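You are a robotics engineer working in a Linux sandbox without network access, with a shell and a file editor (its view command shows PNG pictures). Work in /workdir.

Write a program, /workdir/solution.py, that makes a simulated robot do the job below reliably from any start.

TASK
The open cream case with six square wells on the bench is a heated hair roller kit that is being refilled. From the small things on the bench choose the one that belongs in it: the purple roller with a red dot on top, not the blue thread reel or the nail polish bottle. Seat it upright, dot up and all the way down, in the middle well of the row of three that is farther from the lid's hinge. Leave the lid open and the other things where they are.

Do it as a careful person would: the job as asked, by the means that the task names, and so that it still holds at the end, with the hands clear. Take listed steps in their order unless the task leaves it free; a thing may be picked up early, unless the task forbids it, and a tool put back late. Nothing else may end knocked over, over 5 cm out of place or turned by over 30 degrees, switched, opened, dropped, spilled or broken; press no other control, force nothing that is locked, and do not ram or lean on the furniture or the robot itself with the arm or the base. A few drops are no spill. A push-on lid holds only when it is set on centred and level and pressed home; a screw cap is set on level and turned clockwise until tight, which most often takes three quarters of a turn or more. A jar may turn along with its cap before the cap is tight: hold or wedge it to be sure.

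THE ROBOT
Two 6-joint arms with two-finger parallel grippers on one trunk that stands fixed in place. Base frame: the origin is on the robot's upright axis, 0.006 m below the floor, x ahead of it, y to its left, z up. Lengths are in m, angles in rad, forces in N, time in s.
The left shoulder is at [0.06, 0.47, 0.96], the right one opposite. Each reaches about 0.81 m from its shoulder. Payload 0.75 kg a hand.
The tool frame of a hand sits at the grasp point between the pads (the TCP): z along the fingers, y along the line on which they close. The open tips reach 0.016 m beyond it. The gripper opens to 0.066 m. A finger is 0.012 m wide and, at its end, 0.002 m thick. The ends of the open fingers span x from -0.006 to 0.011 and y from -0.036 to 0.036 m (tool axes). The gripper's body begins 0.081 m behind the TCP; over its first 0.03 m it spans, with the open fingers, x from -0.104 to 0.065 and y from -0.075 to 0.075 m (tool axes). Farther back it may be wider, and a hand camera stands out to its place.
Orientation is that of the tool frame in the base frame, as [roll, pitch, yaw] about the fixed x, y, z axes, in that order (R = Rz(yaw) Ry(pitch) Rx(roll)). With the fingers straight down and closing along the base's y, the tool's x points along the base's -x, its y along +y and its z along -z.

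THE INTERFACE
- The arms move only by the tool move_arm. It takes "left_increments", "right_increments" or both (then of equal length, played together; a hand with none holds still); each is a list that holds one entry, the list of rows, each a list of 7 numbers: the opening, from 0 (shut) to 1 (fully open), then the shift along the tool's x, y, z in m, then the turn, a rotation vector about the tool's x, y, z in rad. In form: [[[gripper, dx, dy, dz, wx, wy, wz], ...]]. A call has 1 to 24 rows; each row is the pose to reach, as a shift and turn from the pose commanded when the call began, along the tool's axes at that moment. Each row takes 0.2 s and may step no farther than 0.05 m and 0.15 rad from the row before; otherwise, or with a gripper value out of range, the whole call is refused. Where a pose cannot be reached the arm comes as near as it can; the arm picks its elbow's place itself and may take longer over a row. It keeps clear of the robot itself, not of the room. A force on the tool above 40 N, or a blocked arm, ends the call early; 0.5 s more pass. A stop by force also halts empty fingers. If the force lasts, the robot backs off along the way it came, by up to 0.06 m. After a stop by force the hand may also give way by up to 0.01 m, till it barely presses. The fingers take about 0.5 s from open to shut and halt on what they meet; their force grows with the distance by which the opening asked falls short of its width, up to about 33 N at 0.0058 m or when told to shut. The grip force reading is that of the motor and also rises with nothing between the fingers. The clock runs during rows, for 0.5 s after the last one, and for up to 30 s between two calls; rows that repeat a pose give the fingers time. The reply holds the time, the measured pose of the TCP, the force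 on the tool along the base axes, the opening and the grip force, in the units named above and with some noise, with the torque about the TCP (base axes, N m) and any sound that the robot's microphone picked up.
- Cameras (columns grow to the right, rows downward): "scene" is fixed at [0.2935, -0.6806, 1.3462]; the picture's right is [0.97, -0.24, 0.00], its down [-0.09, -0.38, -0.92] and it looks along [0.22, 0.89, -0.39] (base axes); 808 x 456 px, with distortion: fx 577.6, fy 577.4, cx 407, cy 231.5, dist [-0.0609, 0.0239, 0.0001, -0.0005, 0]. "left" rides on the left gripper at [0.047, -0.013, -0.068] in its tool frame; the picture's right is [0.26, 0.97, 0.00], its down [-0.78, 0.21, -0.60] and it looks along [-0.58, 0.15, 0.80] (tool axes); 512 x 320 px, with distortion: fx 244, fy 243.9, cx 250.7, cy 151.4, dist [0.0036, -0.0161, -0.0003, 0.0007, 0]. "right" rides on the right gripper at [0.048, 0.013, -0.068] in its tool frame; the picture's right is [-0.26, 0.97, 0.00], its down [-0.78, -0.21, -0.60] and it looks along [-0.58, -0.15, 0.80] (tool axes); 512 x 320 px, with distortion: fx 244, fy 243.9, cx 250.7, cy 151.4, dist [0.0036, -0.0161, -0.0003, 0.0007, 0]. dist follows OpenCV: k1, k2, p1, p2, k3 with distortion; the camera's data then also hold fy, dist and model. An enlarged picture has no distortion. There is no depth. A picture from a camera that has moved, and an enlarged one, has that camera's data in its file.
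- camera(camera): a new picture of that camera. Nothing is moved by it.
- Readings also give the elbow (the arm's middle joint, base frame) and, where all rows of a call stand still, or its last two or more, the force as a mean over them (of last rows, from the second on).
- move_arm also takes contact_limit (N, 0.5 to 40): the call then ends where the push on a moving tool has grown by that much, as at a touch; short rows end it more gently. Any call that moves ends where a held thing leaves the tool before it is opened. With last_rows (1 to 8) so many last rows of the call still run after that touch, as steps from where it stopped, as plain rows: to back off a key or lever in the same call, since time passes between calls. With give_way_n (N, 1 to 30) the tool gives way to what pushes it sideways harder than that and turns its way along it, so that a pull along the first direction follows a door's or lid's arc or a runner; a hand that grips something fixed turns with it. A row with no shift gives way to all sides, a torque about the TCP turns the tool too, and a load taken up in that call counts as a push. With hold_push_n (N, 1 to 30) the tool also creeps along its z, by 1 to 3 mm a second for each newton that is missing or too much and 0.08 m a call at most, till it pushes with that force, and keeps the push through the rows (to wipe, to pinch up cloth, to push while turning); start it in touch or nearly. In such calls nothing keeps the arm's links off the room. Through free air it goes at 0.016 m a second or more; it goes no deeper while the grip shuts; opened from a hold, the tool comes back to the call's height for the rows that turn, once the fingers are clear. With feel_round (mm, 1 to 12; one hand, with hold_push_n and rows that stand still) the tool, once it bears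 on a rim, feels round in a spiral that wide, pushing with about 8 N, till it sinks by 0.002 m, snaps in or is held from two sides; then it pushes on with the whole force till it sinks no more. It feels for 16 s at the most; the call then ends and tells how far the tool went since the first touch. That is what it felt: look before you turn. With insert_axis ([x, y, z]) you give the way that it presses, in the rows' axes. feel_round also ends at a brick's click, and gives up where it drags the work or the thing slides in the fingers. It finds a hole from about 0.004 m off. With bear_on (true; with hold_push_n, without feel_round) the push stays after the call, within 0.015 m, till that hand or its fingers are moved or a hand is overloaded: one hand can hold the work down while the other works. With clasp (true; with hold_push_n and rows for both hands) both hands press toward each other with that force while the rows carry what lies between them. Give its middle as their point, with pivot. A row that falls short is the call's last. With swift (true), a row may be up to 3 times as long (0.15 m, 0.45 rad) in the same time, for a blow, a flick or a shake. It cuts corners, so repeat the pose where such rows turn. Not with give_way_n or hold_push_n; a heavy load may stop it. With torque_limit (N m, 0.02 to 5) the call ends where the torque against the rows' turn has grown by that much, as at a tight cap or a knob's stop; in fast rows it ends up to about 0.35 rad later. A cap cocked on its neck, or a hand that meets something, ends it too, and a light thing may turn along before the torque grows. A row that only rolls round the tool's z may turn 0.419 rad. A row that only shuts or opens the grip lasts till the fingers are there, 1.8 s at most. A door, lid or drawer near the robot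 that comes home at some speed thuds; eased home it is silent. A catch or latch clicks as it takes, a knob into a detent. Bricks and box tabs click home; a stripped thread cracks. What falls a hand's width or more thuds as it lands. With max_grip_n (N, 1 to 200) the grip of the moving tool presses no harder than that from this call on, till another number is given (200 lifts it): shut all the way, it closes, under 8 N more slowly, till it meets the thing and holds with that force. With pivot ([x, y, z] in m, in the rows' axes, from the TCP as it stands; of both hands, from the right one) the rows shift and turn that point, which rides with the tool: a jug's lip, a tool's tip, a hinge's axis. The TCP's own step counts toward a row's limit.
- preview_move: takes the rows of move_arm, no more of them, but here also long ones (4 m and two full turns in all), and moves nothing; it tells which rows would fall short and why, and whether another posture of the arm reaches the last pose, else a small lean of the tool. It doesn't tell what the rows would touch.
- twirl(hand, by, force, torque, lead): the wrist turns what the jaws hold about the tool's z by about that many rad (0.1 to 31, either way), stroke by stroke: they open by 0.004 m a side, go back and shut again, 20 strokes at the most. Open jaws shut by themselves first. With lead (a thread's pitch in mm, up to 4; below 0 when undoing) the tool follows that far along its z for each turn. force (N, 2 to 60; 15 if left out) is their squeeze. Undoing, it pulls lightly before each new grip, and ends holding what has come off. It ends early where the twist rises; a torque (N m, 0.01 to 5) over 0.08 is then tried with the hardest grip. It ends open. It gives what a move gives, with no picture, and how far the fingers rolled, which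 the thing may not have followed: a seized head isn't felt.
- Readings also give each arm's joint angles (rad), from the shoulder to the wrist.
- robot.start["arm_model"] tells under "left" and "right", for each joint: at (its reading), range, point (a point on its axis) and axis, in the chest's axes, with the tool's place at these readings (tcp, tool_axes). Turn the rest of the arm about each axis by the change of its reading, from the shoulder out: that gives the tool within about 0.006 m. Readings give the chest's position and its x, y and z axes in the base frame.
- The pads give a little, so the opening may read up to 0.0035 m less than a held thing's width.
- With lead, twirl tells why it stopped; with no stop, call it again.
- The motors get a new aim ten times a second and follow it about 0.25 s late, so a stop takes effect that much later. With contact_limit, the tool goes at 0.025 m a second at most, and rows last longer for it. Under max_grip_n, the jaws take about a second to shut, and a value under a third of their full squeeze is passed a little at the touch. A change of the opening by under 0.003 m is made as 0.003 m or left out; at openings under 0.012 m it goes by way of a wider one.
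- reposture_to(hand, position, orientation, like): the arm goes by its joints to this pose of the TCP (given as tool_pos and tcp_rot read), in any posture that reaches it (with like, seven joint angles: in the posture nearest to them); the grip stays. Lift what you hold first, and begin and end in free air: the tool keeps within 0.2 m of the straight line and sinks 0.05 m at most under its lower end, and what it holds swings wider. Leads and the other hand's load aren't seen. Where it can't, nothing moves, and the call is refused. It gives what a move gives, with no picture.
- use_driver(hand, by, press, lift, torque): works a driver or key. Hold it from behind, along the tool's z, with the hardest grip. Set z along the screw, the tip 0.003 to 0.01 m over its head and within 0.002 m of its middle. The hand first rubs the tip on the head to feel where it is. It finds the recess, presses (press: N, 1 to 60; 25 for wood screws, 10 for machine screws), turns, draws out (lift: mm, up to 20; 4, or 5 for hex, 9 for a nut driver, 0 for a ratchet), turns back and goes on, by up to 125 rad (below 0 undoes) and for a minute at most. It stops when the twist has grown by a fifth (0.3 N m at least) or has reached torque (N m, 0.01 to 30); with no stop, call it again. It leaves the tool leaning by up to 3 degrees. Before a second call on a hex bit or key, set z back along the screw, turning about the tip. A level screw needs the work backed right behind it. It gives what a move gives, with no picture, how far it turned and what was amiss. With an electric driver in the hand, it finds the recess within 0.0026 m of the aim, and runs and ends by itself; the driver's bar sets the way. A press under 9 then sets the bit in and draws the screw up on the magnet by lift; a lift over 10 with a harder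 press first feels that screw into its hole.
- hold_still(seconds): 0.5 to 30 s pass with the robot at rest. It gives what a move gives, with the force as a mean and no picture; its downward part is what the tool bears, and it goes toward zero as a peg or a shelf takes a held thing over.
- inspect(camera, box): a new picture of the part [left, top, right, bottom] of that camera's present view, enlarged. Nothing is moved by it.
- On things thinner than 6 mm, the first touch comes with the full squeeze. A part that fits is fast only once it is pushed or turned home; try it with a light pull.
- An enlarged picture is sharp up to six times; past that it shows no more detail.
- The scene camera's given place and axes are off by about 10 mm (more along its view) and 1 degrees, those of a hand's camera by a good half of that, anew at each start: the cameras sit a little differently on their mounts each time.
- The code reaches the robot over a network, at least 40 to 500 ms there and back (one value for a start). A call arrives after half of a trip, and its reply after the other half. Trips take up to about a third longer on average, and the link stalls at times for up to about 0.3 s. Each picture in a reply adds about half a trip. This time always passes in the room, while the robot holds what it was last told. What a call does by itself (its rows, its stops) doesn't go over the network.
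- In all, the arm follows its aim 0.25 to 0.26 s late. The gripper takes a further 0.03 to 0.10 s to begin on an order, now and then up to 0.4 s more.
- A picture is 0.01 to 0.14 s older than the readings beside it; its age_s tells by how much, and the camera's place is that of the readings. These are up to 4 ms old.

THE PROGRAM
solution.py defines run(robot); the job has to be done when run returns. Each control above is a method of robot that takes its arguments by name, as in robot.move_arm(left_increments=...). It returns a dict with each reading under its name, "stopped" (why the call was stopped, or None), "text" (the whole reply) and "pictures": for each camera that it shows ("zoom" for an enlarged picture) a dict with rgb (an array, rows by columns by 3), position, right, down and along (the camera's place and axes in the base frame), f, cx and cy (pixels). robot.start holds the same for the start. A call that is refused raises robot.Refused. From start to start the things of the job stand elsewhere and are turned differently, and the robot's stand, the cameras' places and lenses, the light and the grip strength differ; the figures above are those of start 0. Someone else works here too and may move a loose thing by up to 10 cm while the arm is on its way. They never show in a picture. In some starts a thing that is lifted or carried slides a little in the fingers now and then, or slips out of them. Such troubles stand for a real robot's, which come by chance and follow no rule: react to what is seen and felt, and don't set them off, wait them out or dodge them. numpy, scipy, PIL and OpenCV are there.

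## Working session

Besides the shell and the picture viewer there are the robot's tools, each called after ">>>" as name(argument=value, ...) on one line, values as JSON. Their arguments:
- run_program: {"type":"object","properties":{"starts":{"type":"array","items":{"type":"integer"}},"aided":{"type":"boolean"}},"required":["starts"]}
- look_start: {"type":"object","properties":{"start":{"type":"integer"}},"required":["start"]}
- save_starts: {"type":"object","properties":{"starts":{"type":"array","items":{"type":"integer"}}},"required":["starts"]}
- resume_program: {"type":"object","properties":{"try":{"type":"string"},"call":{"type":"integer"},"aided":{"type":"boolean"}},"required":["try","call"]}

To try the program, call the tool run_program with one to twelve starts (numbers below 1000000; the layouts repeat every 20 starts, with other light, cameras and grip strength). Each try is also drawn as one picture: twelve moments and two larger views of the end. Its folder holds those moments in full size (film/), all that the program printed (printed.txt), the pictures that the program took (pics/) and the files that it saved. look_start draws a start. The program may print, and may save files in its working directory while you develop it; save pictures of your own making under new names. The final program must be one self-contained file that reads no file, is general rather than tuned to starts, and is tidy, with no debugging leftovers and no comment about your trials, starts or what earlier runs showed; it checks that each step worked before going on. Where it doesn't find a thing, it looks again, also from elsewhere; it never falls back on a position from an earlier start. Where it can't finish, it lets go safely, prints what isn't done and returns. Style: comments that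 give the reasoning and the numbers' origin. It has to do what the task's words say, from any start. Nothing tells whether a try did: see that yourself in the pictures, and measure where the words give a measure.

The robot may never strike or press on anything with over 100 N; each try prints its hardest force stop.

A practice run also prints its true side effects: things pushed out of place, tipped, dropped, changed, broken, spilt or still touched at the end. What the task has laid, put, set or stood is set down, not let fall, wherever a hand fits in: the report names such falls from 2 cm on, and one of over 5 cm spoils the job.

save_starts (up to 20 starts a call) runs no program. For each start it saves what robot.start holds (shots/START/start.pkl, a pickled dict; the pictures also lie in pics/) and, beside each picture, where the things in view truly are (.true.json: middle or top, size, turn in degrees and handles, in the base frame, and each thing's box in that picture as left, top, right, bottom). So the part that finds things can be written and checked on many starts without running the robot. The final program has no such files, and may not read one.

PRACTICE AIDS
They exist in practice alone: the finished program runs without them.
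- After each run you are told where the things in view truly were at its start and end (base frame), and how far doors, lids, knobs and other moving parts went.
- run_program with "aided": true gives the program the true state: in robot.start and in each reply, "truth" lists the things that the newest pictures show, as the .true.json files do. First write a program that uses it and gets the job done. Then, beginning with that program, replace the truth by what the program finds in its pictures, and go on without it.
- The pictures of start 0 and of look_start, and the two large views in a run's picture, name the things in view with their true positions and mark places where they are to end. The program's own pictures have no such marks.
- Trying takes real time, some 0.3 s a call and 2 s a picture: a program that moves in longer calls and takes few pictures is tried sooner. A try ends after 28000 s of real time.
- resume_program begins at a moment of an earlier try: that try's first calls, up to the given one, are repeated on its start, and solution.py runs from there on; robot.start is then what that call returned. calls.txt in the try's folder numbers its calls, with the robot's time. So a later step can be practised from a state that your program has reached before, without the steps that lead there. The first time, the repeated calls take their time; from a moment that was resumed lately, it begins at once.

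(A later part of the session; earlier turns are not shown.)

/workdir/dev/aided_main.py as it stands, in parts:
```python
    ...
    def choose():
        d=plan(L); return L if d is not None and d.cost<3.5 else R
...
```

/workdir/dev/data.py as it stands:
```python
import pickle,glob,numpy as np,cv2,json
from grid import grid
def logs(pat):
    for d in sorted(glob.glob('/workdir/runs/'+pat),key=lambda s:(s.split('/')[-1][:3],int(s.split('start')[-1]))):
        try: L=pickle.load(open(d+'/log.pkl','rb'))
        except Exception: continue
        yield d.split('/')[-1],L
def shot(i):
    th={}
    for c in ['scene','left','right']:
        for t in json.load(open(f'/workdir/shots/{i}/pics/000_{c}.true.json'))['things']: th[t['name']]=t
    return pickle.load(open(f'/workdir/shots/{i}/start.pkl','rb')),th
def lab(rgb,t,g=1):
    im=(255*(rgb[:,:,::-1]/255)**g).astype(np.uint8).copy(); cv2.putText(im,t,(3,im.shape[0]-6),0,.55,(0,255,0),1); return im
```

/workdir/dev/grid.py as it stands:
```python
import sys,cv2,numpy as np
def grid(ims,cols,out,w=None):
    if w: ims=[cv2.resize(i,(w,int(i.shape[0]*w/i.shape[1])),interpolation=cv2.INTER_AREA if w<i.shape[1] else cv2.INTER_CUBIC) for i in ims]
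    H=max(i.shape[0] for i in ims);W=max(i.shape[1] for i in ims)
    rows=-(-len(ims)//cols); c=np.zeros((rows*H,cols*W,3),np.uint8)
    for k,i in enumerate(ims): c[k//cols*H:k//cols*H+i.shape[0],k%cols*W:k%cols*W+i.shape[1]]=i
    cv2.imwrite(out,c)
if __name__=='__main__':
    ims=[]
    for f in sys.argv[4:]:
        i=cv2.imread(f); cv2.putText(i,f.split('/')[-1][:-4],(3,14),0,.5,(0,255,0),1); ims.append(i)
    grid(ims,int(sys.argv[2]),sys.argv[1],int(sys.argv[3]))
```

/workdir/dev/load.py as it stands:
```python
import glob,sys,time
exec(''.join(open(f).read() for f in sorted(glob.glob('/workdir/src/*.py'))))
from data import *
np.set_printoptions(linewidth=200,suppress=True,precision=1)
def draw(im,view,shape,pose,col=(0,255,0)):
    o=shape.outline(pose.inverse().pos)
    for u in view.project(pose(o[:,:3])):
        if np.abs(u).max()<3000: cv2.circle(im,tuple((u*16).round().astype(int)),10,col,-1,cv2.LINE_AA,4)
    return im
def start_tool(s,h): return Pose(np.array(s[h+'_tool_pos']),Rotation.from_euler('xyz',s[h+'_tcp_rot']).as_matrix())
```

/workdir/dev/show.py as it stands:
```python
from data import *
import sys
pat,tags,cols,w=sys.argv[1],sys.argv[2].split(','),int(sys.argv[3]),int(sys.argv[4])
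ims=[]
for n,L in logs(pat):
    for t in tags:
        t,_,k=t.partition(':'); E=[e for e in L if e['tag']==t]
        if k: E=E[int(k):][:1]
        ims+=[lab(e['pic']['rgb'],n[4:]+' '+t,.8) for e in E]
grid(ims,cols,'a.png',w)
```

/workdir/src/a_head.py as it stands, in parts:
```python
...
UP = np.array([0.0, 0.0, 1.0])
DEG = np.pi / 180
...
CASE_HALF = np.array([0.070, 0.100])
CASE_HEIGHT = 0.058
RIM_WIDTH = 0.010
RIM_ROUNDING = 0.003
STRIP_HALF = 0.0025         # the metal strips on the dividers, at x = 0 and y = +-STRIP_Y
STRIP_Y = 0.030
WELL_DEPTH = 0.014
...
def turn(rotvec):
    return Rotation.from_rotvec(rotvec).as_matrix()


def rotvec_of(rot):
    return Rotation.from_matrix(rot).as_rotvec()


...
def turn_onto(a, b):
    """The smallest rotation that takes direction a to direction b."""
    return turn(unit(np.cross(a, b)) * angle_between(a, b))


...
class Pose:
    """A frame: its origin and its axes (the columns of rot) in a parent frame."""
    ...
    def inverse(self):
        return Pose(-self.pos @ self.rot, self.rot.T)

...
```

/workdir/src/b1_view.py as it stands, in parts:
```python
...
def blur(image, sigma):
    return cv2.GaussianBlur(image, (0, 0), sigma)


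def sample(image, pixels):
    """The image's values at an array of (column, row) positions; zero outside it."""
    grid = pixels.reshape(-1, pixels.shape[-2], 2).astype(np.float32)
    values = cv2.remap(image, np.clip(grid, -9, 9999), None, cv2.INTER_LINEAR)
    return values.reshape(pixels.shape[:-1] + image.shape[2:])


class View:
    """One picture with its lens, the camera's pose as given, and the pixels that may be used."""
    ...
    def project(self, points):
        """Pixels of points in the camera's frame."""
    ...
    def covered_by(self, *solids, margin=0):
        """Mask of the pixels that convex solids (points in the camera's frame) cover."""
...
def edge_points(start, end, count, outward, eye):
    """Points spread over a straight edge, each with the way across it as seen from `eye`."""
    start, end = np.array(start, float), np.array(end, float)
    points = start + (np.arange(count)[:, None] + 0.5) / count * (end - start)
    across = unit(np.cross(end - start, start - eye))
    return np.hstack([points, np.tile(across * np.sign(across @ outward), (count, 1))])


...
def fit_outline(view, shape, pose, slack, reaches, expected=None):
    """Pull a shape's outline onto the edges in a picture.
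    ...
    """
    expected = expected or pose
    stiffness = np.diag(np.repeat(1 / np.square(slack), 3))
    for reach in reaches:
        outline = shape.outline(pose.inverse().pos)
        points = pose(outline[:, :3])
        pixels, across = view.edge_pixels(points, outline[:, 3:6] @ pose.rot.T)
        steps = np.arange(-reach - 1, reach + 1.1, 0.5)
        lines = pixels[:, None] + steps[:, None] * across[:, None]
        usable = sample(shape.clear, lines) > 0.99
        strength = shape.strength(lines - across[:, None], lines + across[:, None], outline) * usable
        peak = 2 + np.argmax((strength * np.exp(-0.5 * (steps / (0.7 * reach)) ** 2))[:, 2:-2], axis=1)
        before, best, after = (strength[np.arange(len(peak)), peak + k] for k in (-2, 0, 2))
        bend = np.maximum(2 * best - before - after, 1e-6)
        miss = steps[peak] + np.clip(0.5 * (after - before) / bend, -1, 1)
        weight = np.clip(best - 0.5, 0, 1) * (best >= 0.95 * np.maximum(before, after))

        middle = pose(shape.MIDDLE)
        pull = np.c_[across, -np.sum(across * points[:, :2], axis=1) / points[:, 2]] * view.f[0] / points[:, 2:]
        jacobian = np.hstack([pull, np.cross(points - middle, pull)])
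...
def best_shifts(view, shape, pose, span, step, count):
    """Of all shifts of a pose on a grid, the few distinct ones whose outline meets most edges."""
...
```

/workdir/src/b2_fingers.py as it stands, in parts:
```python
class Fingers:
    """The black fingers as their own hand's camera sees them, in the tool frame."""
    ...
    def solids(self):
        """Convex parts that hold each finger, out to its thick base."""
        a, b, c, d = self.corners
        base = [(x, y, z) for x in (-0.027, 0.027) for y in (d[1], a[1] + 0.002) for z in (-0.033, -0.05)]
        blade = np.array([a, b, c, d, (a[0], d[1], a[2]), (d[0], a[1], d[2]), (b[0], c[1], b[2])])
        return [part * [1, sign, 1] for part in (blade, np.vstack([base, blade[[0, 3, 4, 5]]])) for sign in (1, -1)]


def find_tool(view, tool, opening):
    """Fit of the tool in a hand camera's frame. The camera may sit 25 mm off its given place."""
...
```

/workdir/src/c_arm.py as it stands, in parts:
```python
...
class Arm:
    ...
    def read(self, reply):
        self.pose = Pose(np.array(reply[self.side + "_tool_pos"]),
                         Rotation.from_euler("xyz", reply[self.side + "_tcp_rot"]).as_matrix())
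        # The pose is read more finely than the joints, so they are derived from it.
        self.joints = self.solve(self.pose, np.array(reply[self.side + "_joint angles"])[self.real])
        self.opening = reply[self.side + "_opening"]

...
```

View /workdir/dev/a.png

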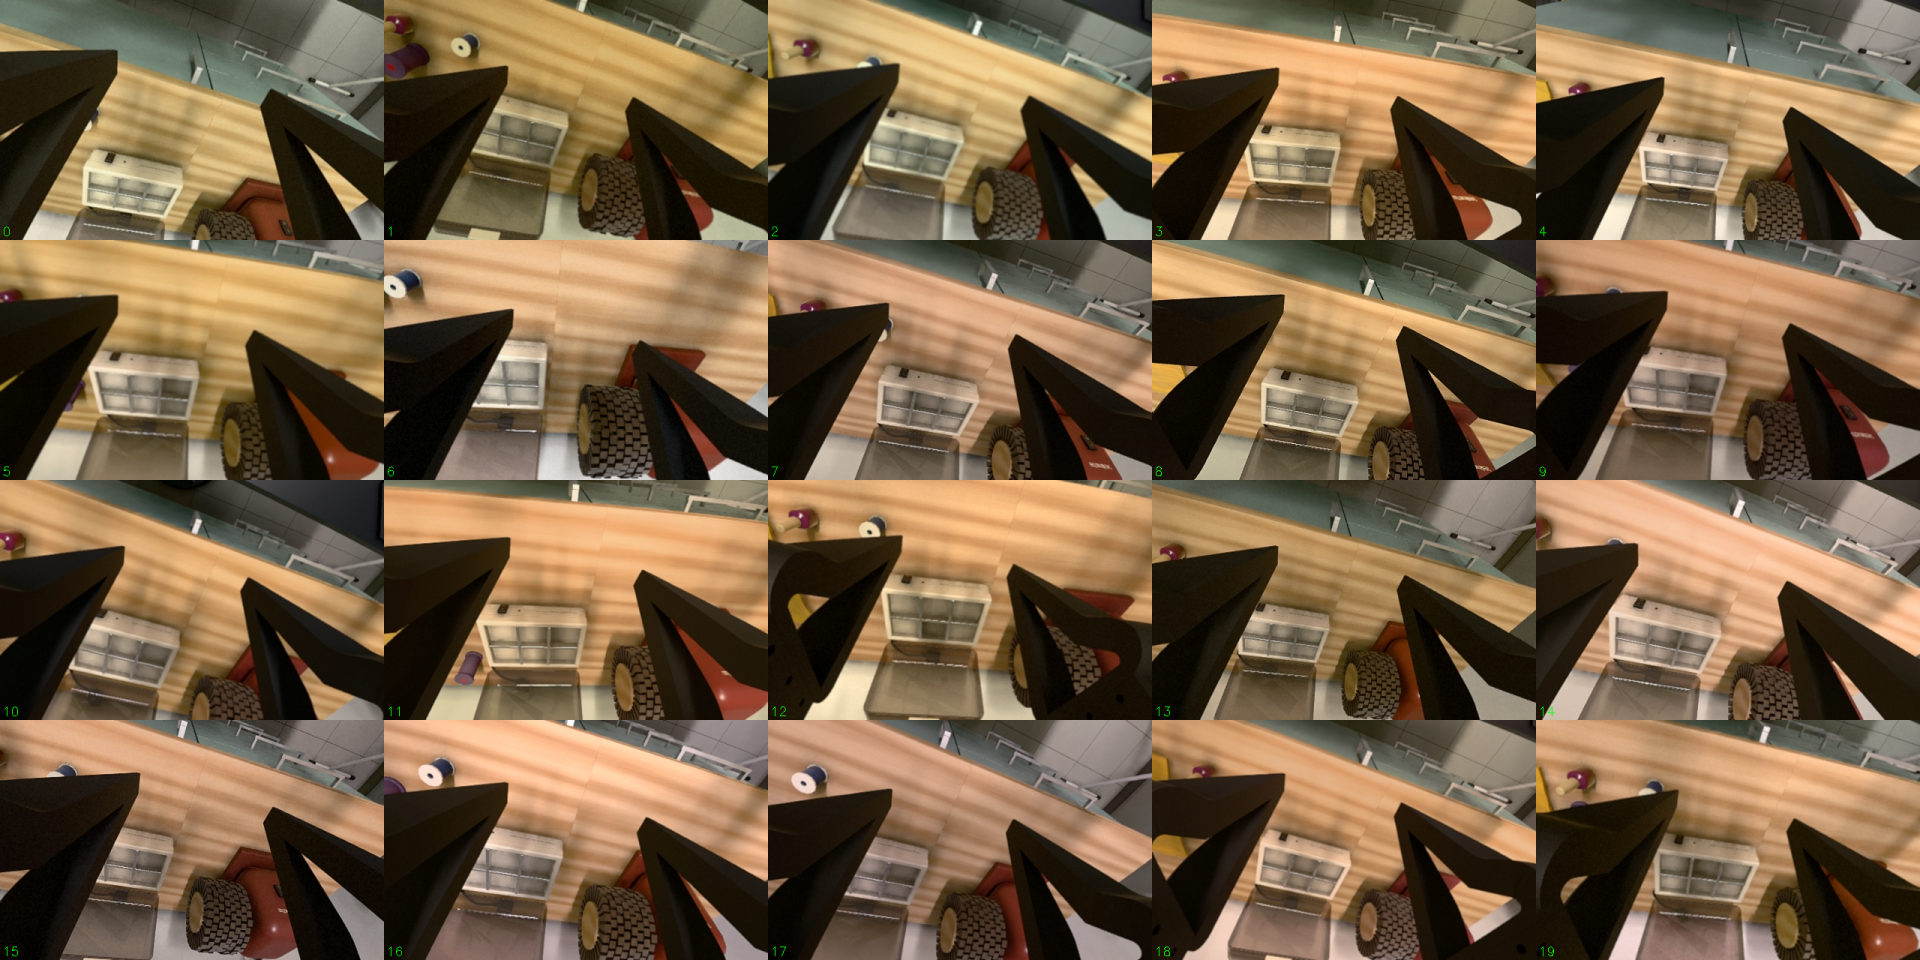

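View /workdir/dev/b.png

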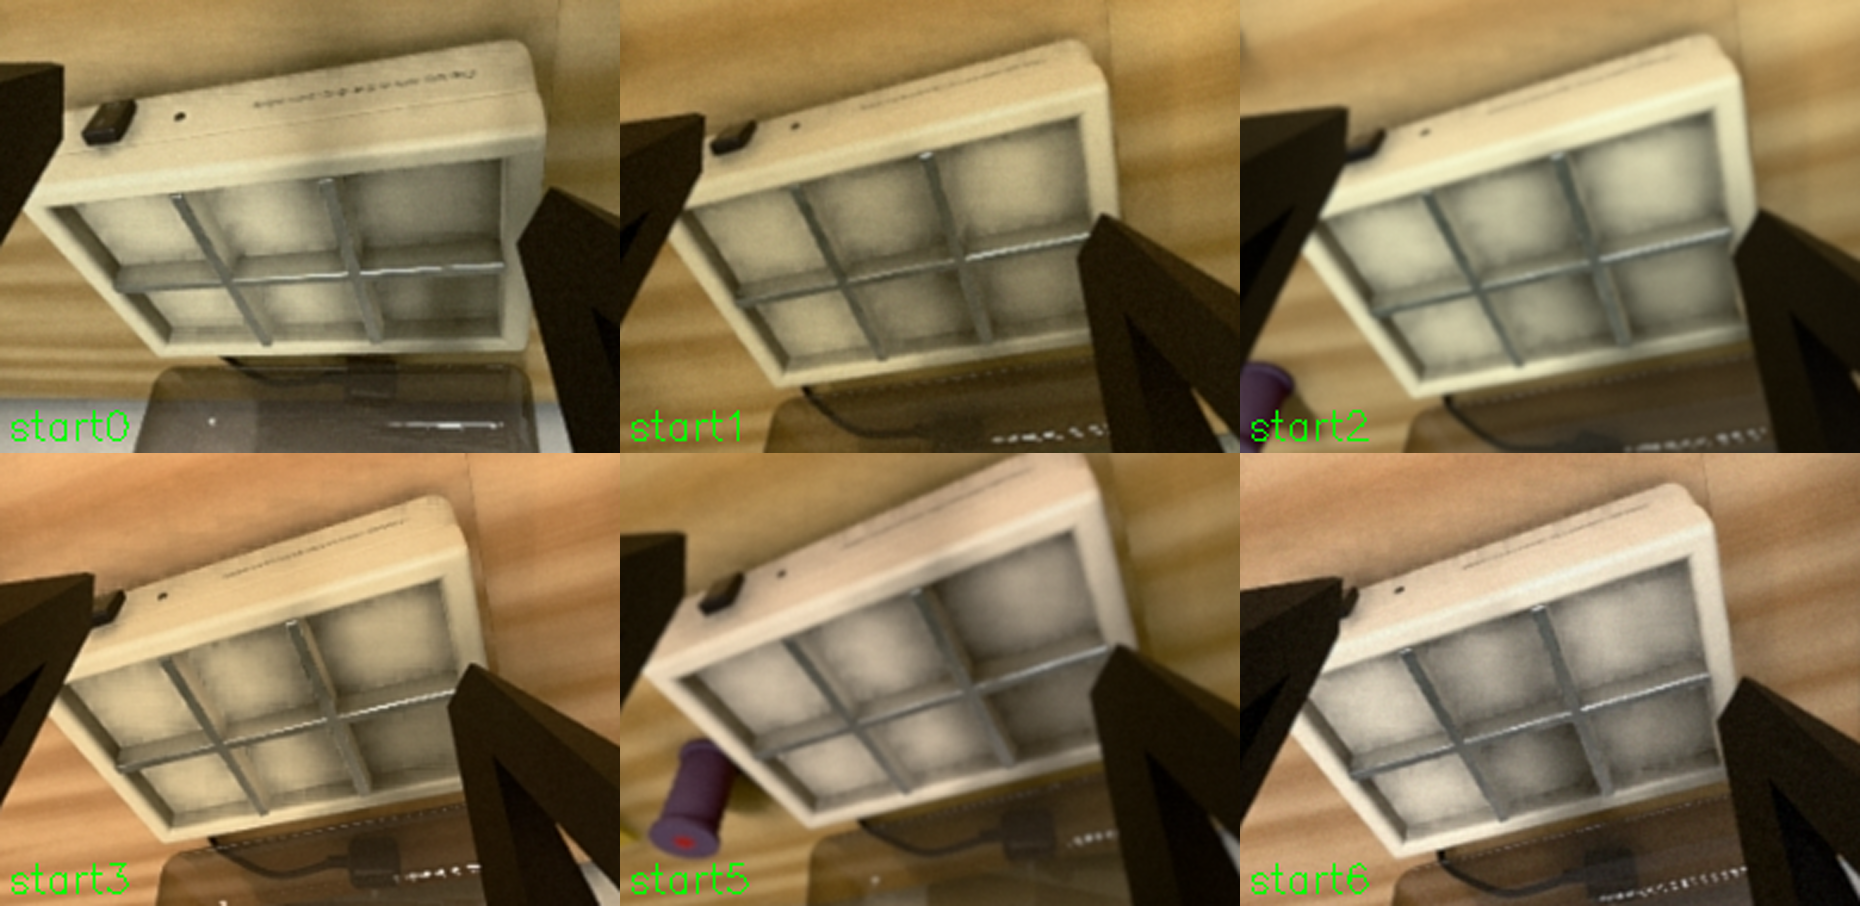

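```bash
cd /workdir && cat > src/b3_case.py <<'E'
class Case:
    """The edges of the cream case that stand out in a picture, in the case frame."""

    MIDDLE = np.zeros(3)

    def __init__(self, view, clear=None):
        self.log = view.log
        self.clear = view.clear if clear is None else clear

    @staticmethod
    def outline(eye):
        """The last column tells the kind of edge: 0 outer contour, 1 the rim's inner edge, 2 strip."""
        def edge(kind, middle, half, outward, rounding=0.0):
            points = edge_points(middle - half, middle + half, int(np.linalg.norm(half) / 0.003), outward, eye)
            points[:, :3] += rounding * points[:, 3:]
            return np.c_[points, np.full(len(points), kind)]

        edges = []
        for axis in (0, 1):
            length = np.eye(3)[1 - axis] * (CASE_HALF[1 - axis] - RIM_WIDTH)
            for out in (np.eye(3)[axis], -np.eye(3)[axis]):
                wall, inner = CASE_HALF[axis] * out, (CASE_HALF[axis] - RIM_WIDTH) * out
                if (eye - wall) @ out > 0:      # a wall that is seen ends at its foot, the others at the rim
                    foot = wall - CASE_HEIGHT * UP + FOOT_ROUNDING * (UP - out)
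                    edges.append(edge(0, foot, length, out - UP, FOOT_ROUNDING))
                else:
                    edges.append(edge(0, wall - RIM_ROUNDING * (out + UP), length, out + UP, RIM_ROUNDING))
                if (eye - inner) @ out > 0:
                    edges.append(edge(1, inner + RIM_ROUNDING * (out - UP), length, UP - out, RIM_ROUNDING))
                else:                           # light turns to shade halfway round the rounding
                    edges.append(edge(1, inner + 0.3 * RIM_ROUNDING * (out - UP), length, -out))
                for strip in ((0,), (-STRIP_Y, STRIP_Y))[axis]:
                    edges.append(edge(2, (strip + STRIP_HALF) * out, length, out)[::2])
        return np.vstack(edges)

    def strength(self, inside, outside, outline):
        """Cream is bluer than wood and the rim lighter than the wells; the strips are dark unless they glint."""
        red, green, blue = np.moveaxis(sample(self.log, inside) - sample(self.log, outside), -1, 0)
        kinds = [1.5 * blue - 0.7 * red, green, np.abs(red) - 0.3 * red]
        return np.maximum(np.choose(outline[:, 6].astype(int), kinds), 0) / 0.06

    def lid_shade(self, view, pose):
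        """How dark the picture is where the smoky lid would stand."""
        pixels = view.project(pose([(CASE_HALF[0], y, z) for y in np.linspace(-0.08, 0.08, 9)
                                    for z in (0.02, 0.035, 0.05)]))
        return -np.average(sample(self.log, pixels).mean(axis=1), weights=sample(self.clear, pixels) + 1e-6)


def fit_case(view, expected, span, clear=None):
    """Fit of the case within about `span` of the pose expected in the camera's frame."""
    case = Case(view, clear)
    fits = [fit_outline(view, case, start, (0.03, 5 * DEG), (10, 8, 6, 4, 3, 2, 2))
            for start in best_shifts(view, case, expected, span, span / 7, 4)]
    return max(fits, key=lambda fit: fit.share * fit.seen ** 0.3)


def search_case(view):
    """Fit of the case anywhere in a picture.

    The picture is laid flat at each likely height and matched with the pattern of the
    light rim and the dark strips in each direction; the best matches are then fitted.
    """
    def ridges(image):
        return blur(image, 0.8) - blur(image, 2.5)

    cell = 0.004
    offsets = np.stack(np.meshgrid(*[np.arange(-150, 151) * cell] * 2, 0), -1)[:, :, 0]
    patterns = {}
    for yaw in np.arange(0, 180, 6) * DEG:
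        x, y, _ = np.moveaxis(np.abs(offsets[115:-115, 115:-115] @ turn(yaw * UP)), -1, 0)
        inset = np.minimum(CASE_HALF[0] - x, CASE_HALF[1] - y)
        strips = (inset > RIM_WIDTH) & (np.minimum(x, np.abs(y - STRIP_Y)) < cell)
        patterns[yaw] = ridges(((inset > 0) & (inset <= RIM_WIDTH)) - 0.7 * strips).astype(np.float32)
    matches = []
    for drop in np.geomspace(0.14, 0.45, 20):
        places = view.pose.pos - drop * UP + offsets
        pixels = view.project(view.pose.inverse()(places))
        usable = cv2.erode(sample(view.clear, pixels), np.ones((5, 5)))
        flat = np.tanh(ridges(sample(view.log[..., 2], pixels)) / 0.06) * usable
        for yaw, pattern in patterns.items():
            _, score, _, (column, row) = cv2.minMaxLoc(cv2.filter2D(flat, -1, pattern))
            matches.append((score, view.pose.inverse() @ Pose(places[row, column], turn(yaw * UP))))
    matches.sort(key=lambda match: -match[0])

    case = Case(view)
    fit = max((fit_outline(view, case, pose, (0.03, 4 * DEG), (5, 4, 3, 2, 2)) for _, pose in matches[:12]),
              key=lambda fit: fit.share * fit.seen ** 0.3)
    fit.pose = max((fit.pose, fit.pose @ Pose(np.zeros(3), turn(np.pi * UP))),
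                   key=lambda pose: case.lid_shade(view, pose))
    return fit


E
python - <<'E'
p='/workdir/src/a_head.py'; s=open(p).read()
s=s.replace("RIM_ROUNDING = 0.003\n","RIM_ROUNDING = 0.003\nFOOT_ROUNDING = 0.008\n"); open(p,'w').write(s)
p='/workdir/src/b1_view.py'; s=open(p).read()
old=s[s.index("        lines = pixels[:, None] + steps"):s.index("        peak = 2 +")]
new="""        lines = pixels + steps[:, None, None] * across
        usable = (sample(shape.clear, lines) > 0.99).T
        strength = shape.strength(lines - across, lines + across, outline).T * usable
"""
s=s.replace(old,new); open(p,'w').write(s)
E
cat >> dev/load.py <<'E'
_C={}
def cam_of(i,h):
    import os
    if not _C and os.path.exists('cams.pkl'): _C.update(pickle.load(open('cams.pkl','rb')))
    if (i,h) not in _C:
        s,_=shot(i); v=View(s['pictures'][h]); p=find_tool(v,v.pose.inverse()@start_tool(s,h),.066).pose; _C[i,h]=(p.pos,p.rot); pickle.dump(_C,open('cams.pkl','wb'))
    return Pose(*_C[i,h])
def hview(i,h,pic,tool,opening):
    v=View(pic); t=cam_of(i,h); v.pose=tool@t.inverse(); v.tool=tool
    v.clear[v.covered_by(*map(t,Fingers(v,opening).solids()),margin=4)]=0
    return v
def eview(n,e): return hview(int(n.split('start')[1]),e['cam'],e['pic'],Pose(*e['tool']),e['opening'])
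def tcase(T): c=T['heated roller set']; return Pose(np.array(c['centre'])+[0,0,.029],turn(UP*(c['yaw']+90)*DEG))
def perr(p,t): return np.r_[(p.pos-t.pos)*1000,rotvec_of(p.rot@t.rot.T)/DEG]
def lev(p,tool): R=turn_onto(p.z,UP); return Pose(tool.pos+R@(p.pos-tool.pos),R@p.rot)
E
cd dev && cat > tcase.py <<'E'
from load import *
ims=[]
for i in range(20):
    s,T=shot(i); v=hview(i,'left',s['pictures']['left'],start_tool(s,'left'),.066); t=time.time(); f=search_case(v); t=time.time()-t
    w=v.pose@f.pose; c=Case(v)
    print(i,'%.2f %.2f %.1fs'%(f.share,f.seen,t),perr(w,tcase(T)),perr(lev(w,v.tool),tcase(T))[[0,1,2,5]],'%.2f'%(c.lid_shade(v,f.pose)-c.lid_shade(v,f.pose@Pose(np.zeros(3),turn(np.pi*UP)))))
for n,L in logs('005*'):
    e=[e for e in L if e['tag']=='survey'][0]; v=eview(n,e); t=time.time(); f=search_case(v); t=time.time()-t; w=v.pose@f.pose; T=e['truth'];c=Case(v)
    print(n,'%.2f %.2f %.1fs'%(f.share,f.seen,t),perr(w,tcase(T)),perr(lev(w,v.tool),tcase(T))[[0,1,2,5]],'%.2f'%(c.lid_shade(v,f.pose)-c.lid_shade(v,f.pose@Pose(np.zeros(3),turn(np.pi*UP)))))
    ims.append(draw(lab(v.rgb,n),v,c,f.pose)[30:230,120:400])
grid(ims[:6],3,'a.png',620)
E
python tcase.py
```

```text
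0 0.62 1.00 1.8s [16.6 -6.6  6.   0.5 -3.2 -0.5] [  6.9  -8.  -14.1  -0.5] 0.54
1 0.49 1.00 1.9s [ 3.9 50.8  0.7  1.1 -0.5 -3.3] [ 2.  46.7 -1.5 -3.3] 0.33
2 0.57 0.75 1.9s [ -9.  -29.8  66.8   1.    1.1  -2.3] [ -6.3 -32.2  72.8  -2.3] 0.16
3 0.68 0.95 1.9s [10.9 -6.9 -0.5 -0.5 -2.  -0.7] [  3.8  -5.2 -11.2  -0.7] 0.55
4 0.71 1.00 1.9s [  3.8  24.2 -16.7   0.1   0.7   2.1] [  6.7  24.  -12.2   2.1] 0.64
5 0.61 1.00 1.8s [  4.8   8.3 -15.3  -0.3   2.    0.9] [11.   9.3 -6.2  0.9] 0.66
6 0.59 0.63 1.8s [-34.3  18.1   0.3  -1.5  -1.3 -87. ] [-34.   23.4  -1.6 -87. ] 2.04
7 0.69 1.00 1.8s [11.7  3.9 -4.7  0.7 -0.7 -0.9] [ 9.4  1.6 -8.7 -0.9] 0.58
8 0.74 1.00 1.8s [13.8 -9.3 -6.2  2.3 -0.8 -4.8] [ 11.  -16.2 -11.2  -4.8] 0.57
9 0.71 0.81 1.8s [  2.2  12.1 -10.9   0.    0.2   3.9] [  2.7  12.1 -10.2   3.9] 0.50
10 0.48 0.88 1.8s [ 54.3 -24.1 -10.4   3.2  -0.3  -5.7] [ 53.  -34.1  -9.9  -5.7] 0.30
11 0.74 1.00 1.8s [ 7.4 17.5 -0.2 -1.2 -1.8  6. ] [ 1.7 20.8 -9.1  6. ] 0.50
12 0.67 0.99 1.8s [  1.4   7.5 -11.6   0.1   0.2   1.2] [  2.1   7.2 -10.8   1.2] 0.37
13 0.61 0.90 1.8s [56.3  4.   8.  -1.  -2.9  7.2] [ 45.    7.1 -12.5   7.2] 0.48
14 0.68 1.00 1.8s [  3.5 -10.2 -10.   -0.6   0.1  -1.6] [  3.7  -8.2 -10.1  -1.6] 0.52
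15 0.57 0.84 1.8s [  3.4  57.3 -21.5  -0.2   2.6   3. ] [13.1 58.5 -8.2  3. ] 0.41
16 0.75 0.73 1.8s [ -1.9 -15.3  -7.6  -0.5   0.1  -1.4] [ -1.7 -13.7  -7.9  -1.4] 0.52
17 0.48 0.81 1.9s [ 41.3   9.6 -16.8  -4.1  -1.  -90.3] [ 47.6  20.  -10.  -90.4] 0.85
18 0.62 1.00 1.8s [ 7.6  1.7 -5.6 -0.  -1.3 -0.8] [  2.6   1.8 -12.7  -0.8] 0.44
19 0.46 1.00 1.8s [ 156.    77.5 -131.8   -0.5   -3.5    1. ] [ 137.    80.3 -155.2    1. ] 0.34
005_start0 0.63 0.92 1.9s [ 2.1 -0.9 -0.5  0.9 -2.  -1.4] [-1.6 -2.4 -4.7 -1.4] 0.48
005_start1 0.67 0.84 1.9s [-0.8  0.8 -2.2  1.4 -0.4 -4. ] [-1.8 -2.5 -1.9 -4. ] 0.79
005_start2 0.61 0.88 1.8s [ 4.9 -2.8 -6.5 -1.1  0.1 -3.7] [ 5.2  0.  -7.2 -3.7] 0.85
005_start3 0.71 0.83 1.9s [ 0.1 -2.3  1.9 -0.4 -1.1 -1.3] [-2.2 -1.2 -0.8 -1.3] 0.72
005_start5 0.67 0.89 1.9s [-2.2  6.8 -4.4  1.7  1.2  2.1] [ 0.5  2.9 -0.4  2.1] 0.83
005_start6 0.68 0.86 1.9s [-2.4 -5.6 -0.8 -1.5  0.3  3.2] [-1.8 -1.8 -1.2  3.2] 0.77
005_start8 0.77 0.84 2.0s [-3.2  3.  -8.1  2.8  0.8 -4.3] [-1.4 -4.2 -4.4 -4.3] 0.82
005_start9 0.70 0.85 1.9s [-2.1  7.6 -4.4  0.4  1.1  3.9] [ 0.4  6.7 -1.6  3.9] 0.70
005_start12 0.69 0.83 1.8s [-2.2  5.7 -5.5  1.3  1.5  1.9] [ 1.6  2.6 -1.4  1.9] 0.85
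005_start14 0.68 0.90 1.8s [-3.2 -2.7 -1.2 -1.1  0.4 -1.9] [-2.1 -0.3 -1.3 -1.9] 0.61
005_start15 0.47 0.94 1.9s [ 320.3   11.2 -142.    -1.8    1.4 -171.3] [ 325.9    7.4 -130.9 -171.3] 0.20
005_start19 0.70 0.83 1.9s [-2.2  4.1 -2.5  0.2  1.4  1.7] [1.2 3.7 0.3 1.7] 0.71
```

View /workdir/dev/a.png

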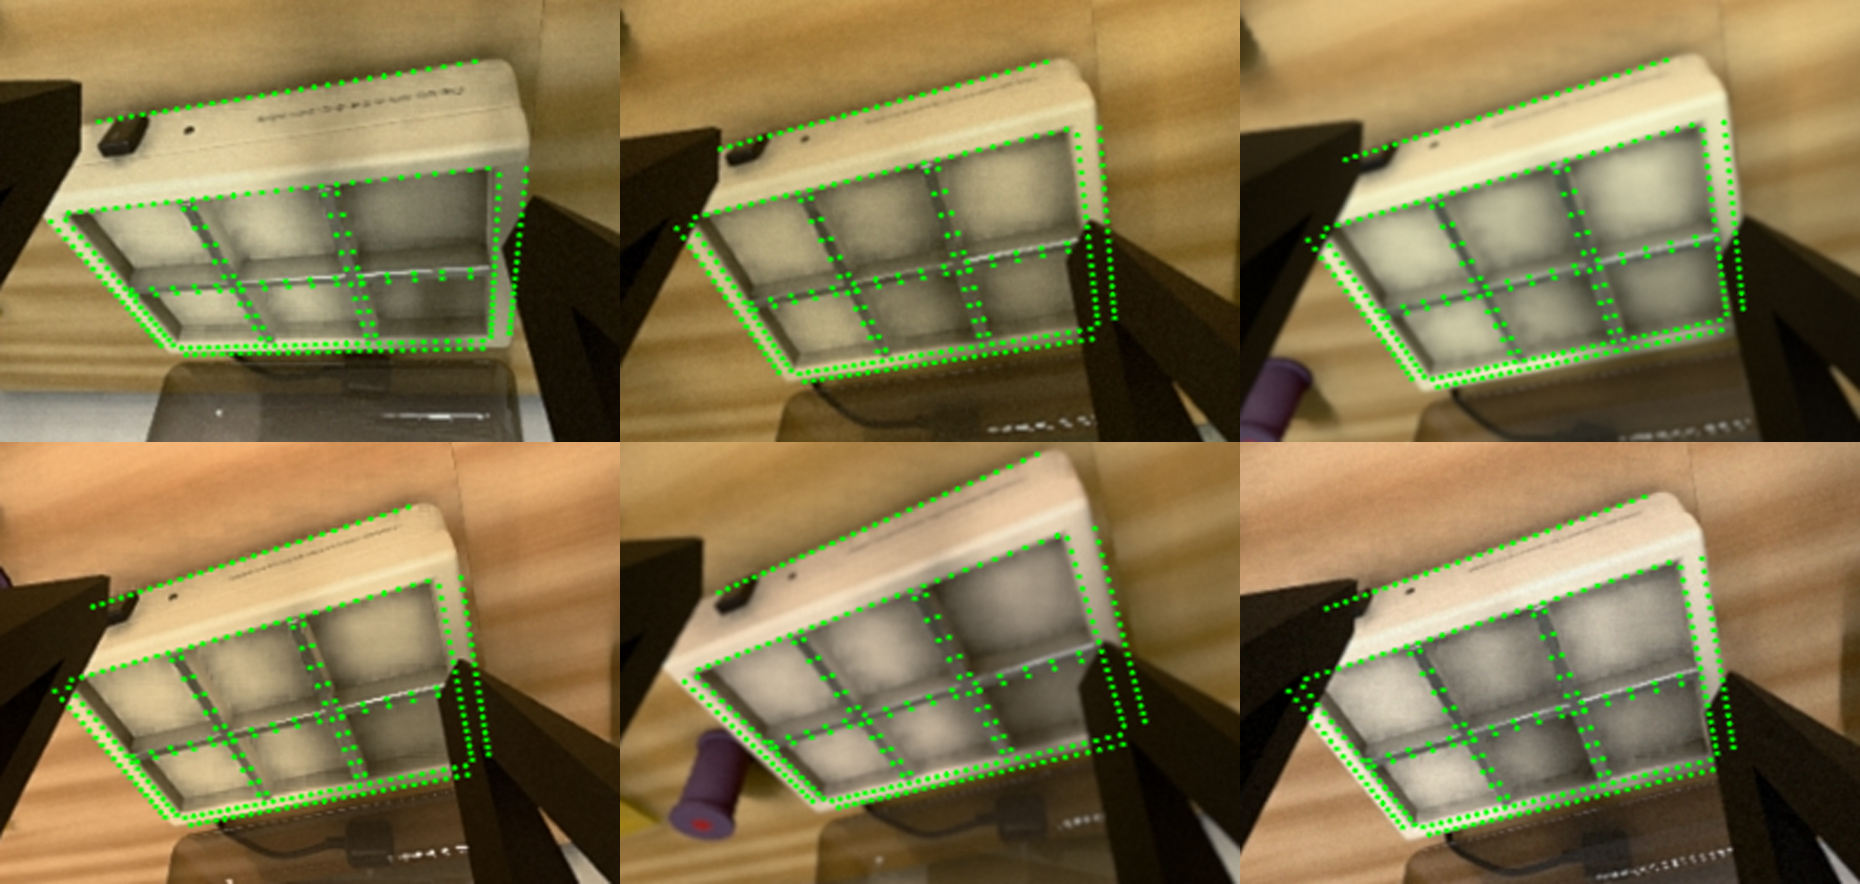

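```bash
cd /workdir/dev && python -c "
from data import *
ims=[]
for n,L in logs('005*'):
    e=[e for e in L if e['tag']=='scene_case'][0]; ims.append(lab(e['pic']['rgb'],n[4:],1))
grid(ims[:6],3,'b.png',640)
"; python show.py '005_start1[2-9]' hover:0,hover:3,released 3 640
```

```text
(no output)
```

View /workdir/dev/b.png

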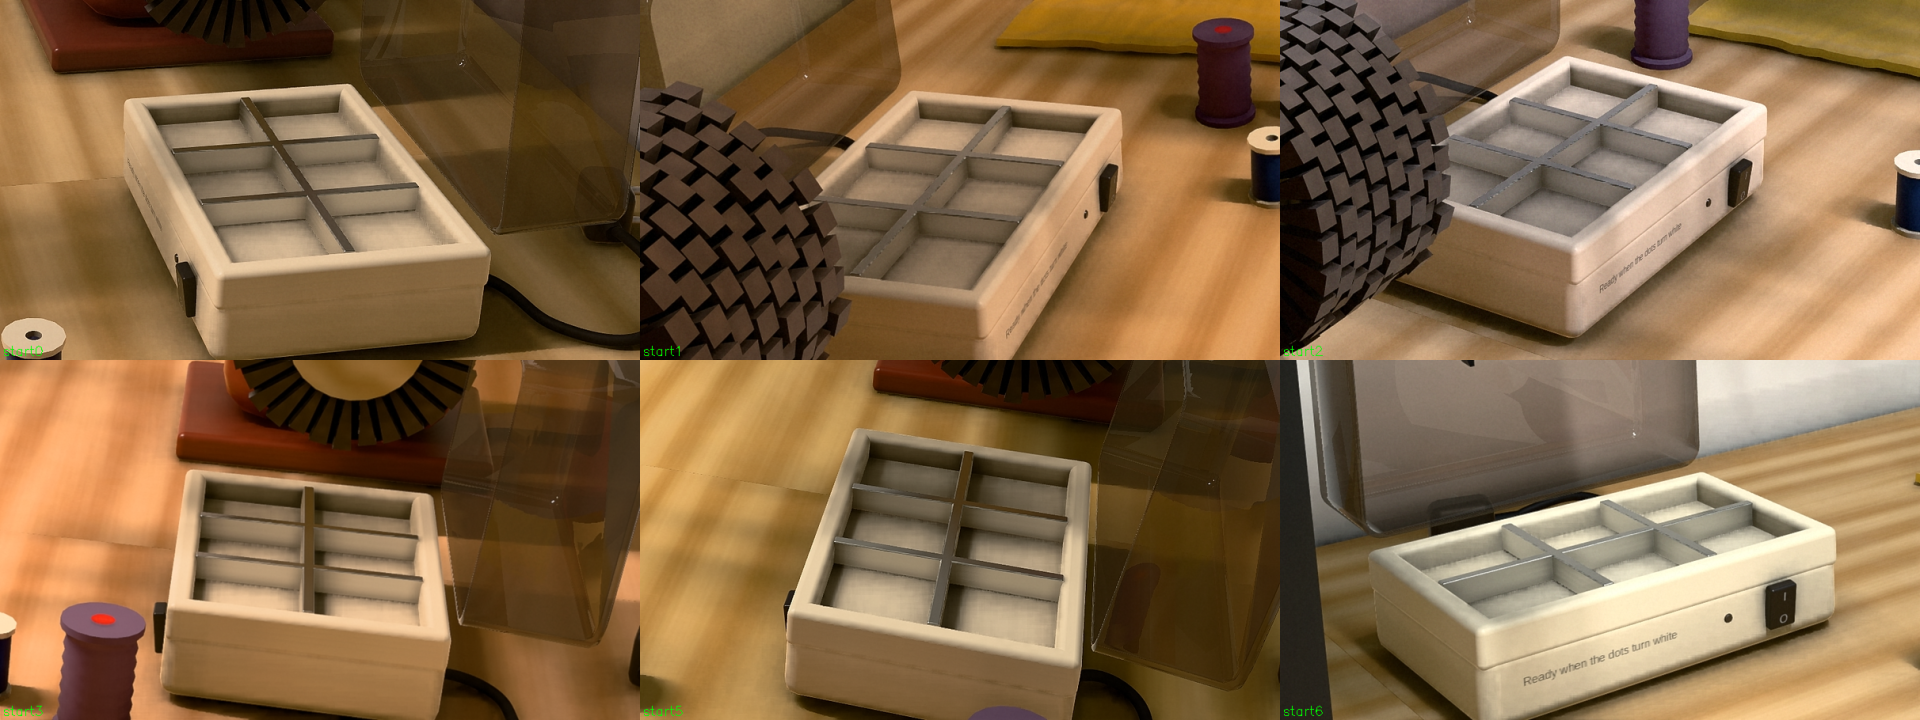

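View /workdir/dev/a.png

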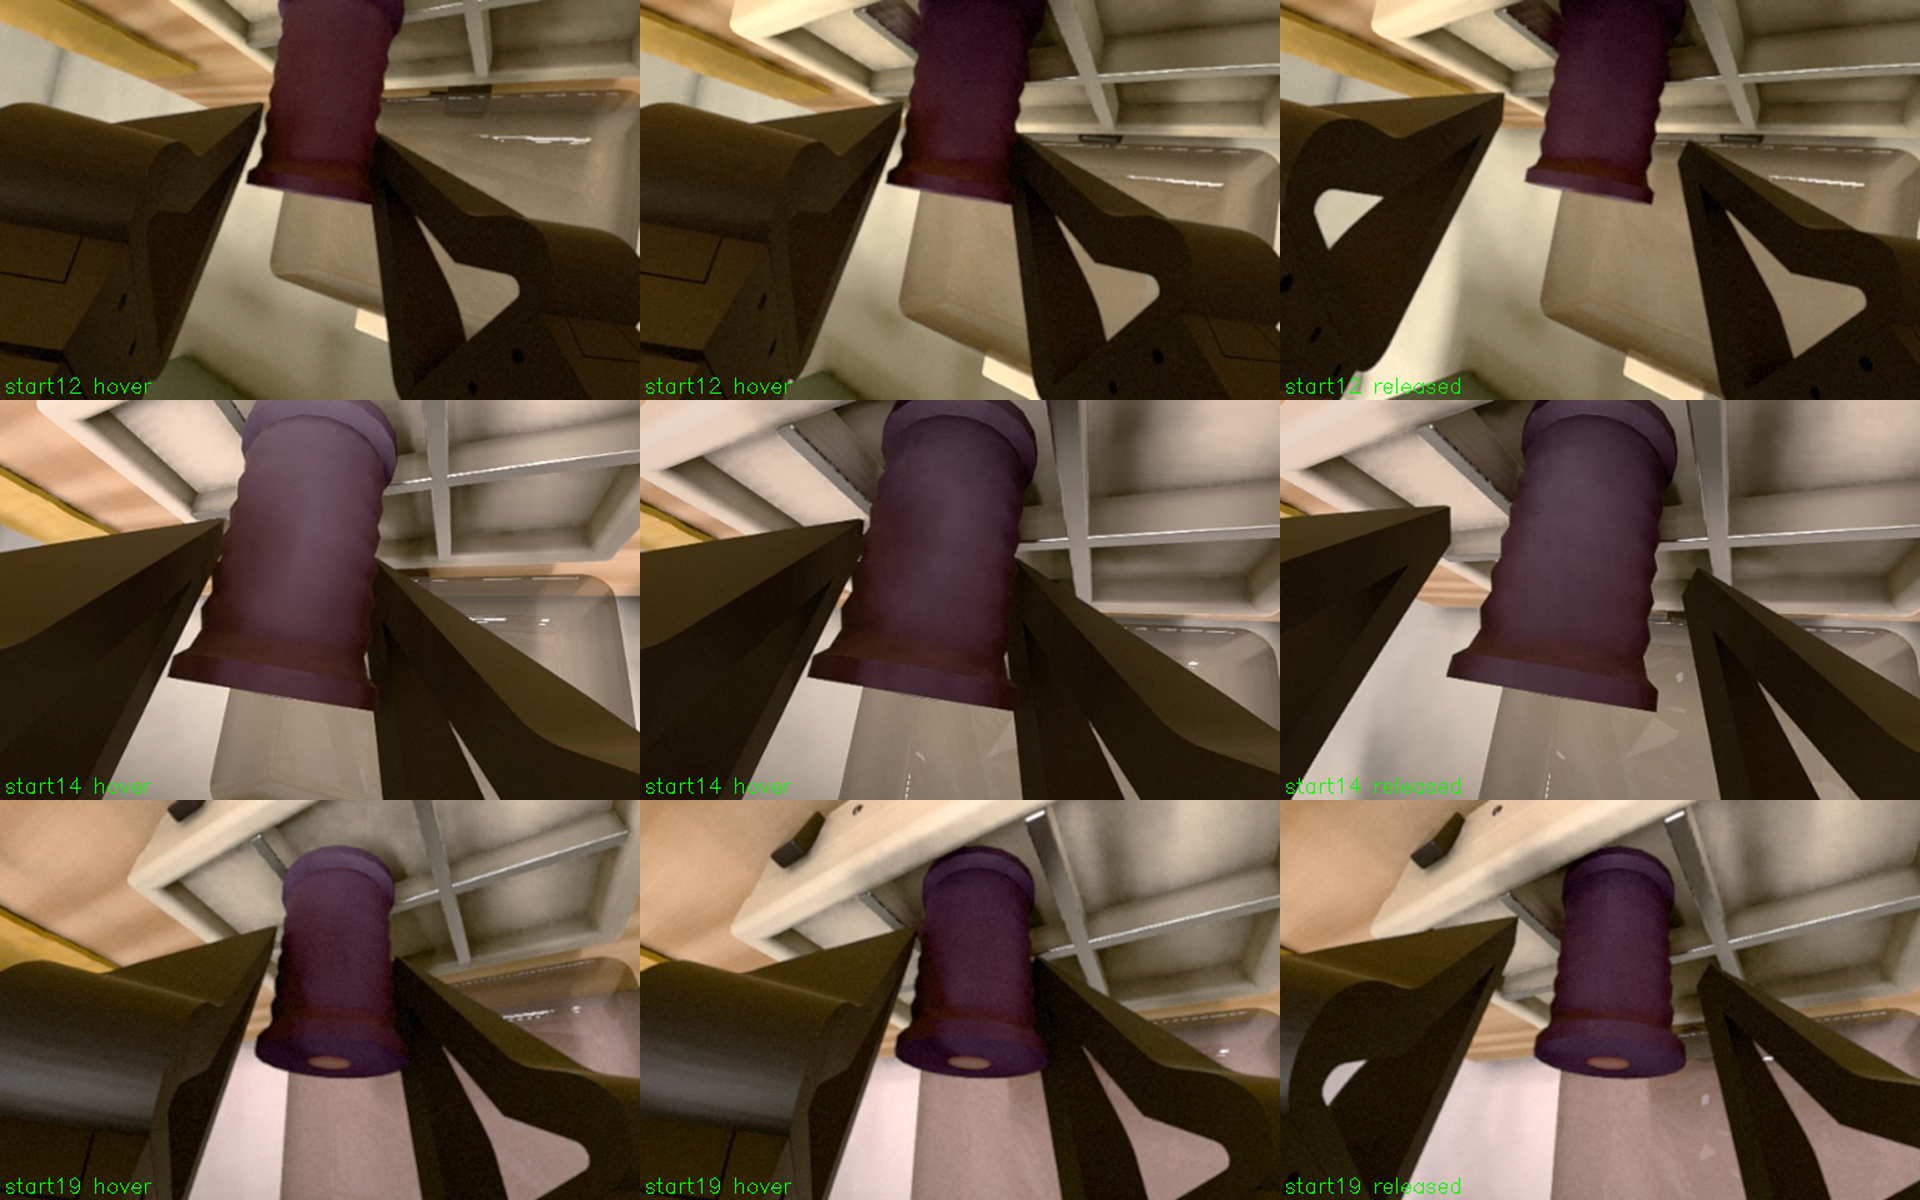

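```bash
cd /workdir/dev && cat > t2.py <<'E'
from load import *
ims=[]
for n,L in logs('005_start[056]'):
    e=[e for e in L if e['tag']=='scene_case'][0]; v=View(e['pic']); T=e['truth']
    c=Case(v); p=v.pose.inverse()@tcase(T)
    p=best_shifts(v,c,p,.04,.002,1)[0]
    f=fit_outline(v,c,p,(.1,3*DEG),(12,12,10,8,8,6,6,4,4)); print(f.share,perr(v.pose@f.pose,tcase(T)))
    im=draw(lab(v.rgb,n),v,c,f.pose); u=v.project(f.pose.pos).astype(int); ims.append(im[max(u[1]-150,0):u[1]+200,max(u[0]-310,0):u[0]+310])
grid(ims,2,'a.png',960)
E
python t2.py
```

```text
Traceback (most recent call last):
  File "/workdir/dev/t2.py", line 6, in <module>
    p=best_shifts(v,c,p,.04,.002,1)[0]
      ~~~~~~~~~~~^^^^^^^^^^^^^^^^^^
  File "<string>", line 237, in best_shifts
  File "<string>", line 117, in sample
cv2.error: OpenCV(4.12.0) /io/opencv/modules/imgproc/src/imgwarp.cpp:1713: error: (-215:Assertion failed) dst.cols < SHRT_MAX && dst.rows < SHRT_MAX && src.cols < SHRT_MAX && src.rows < SHRT_MAX in function 'remap'
```

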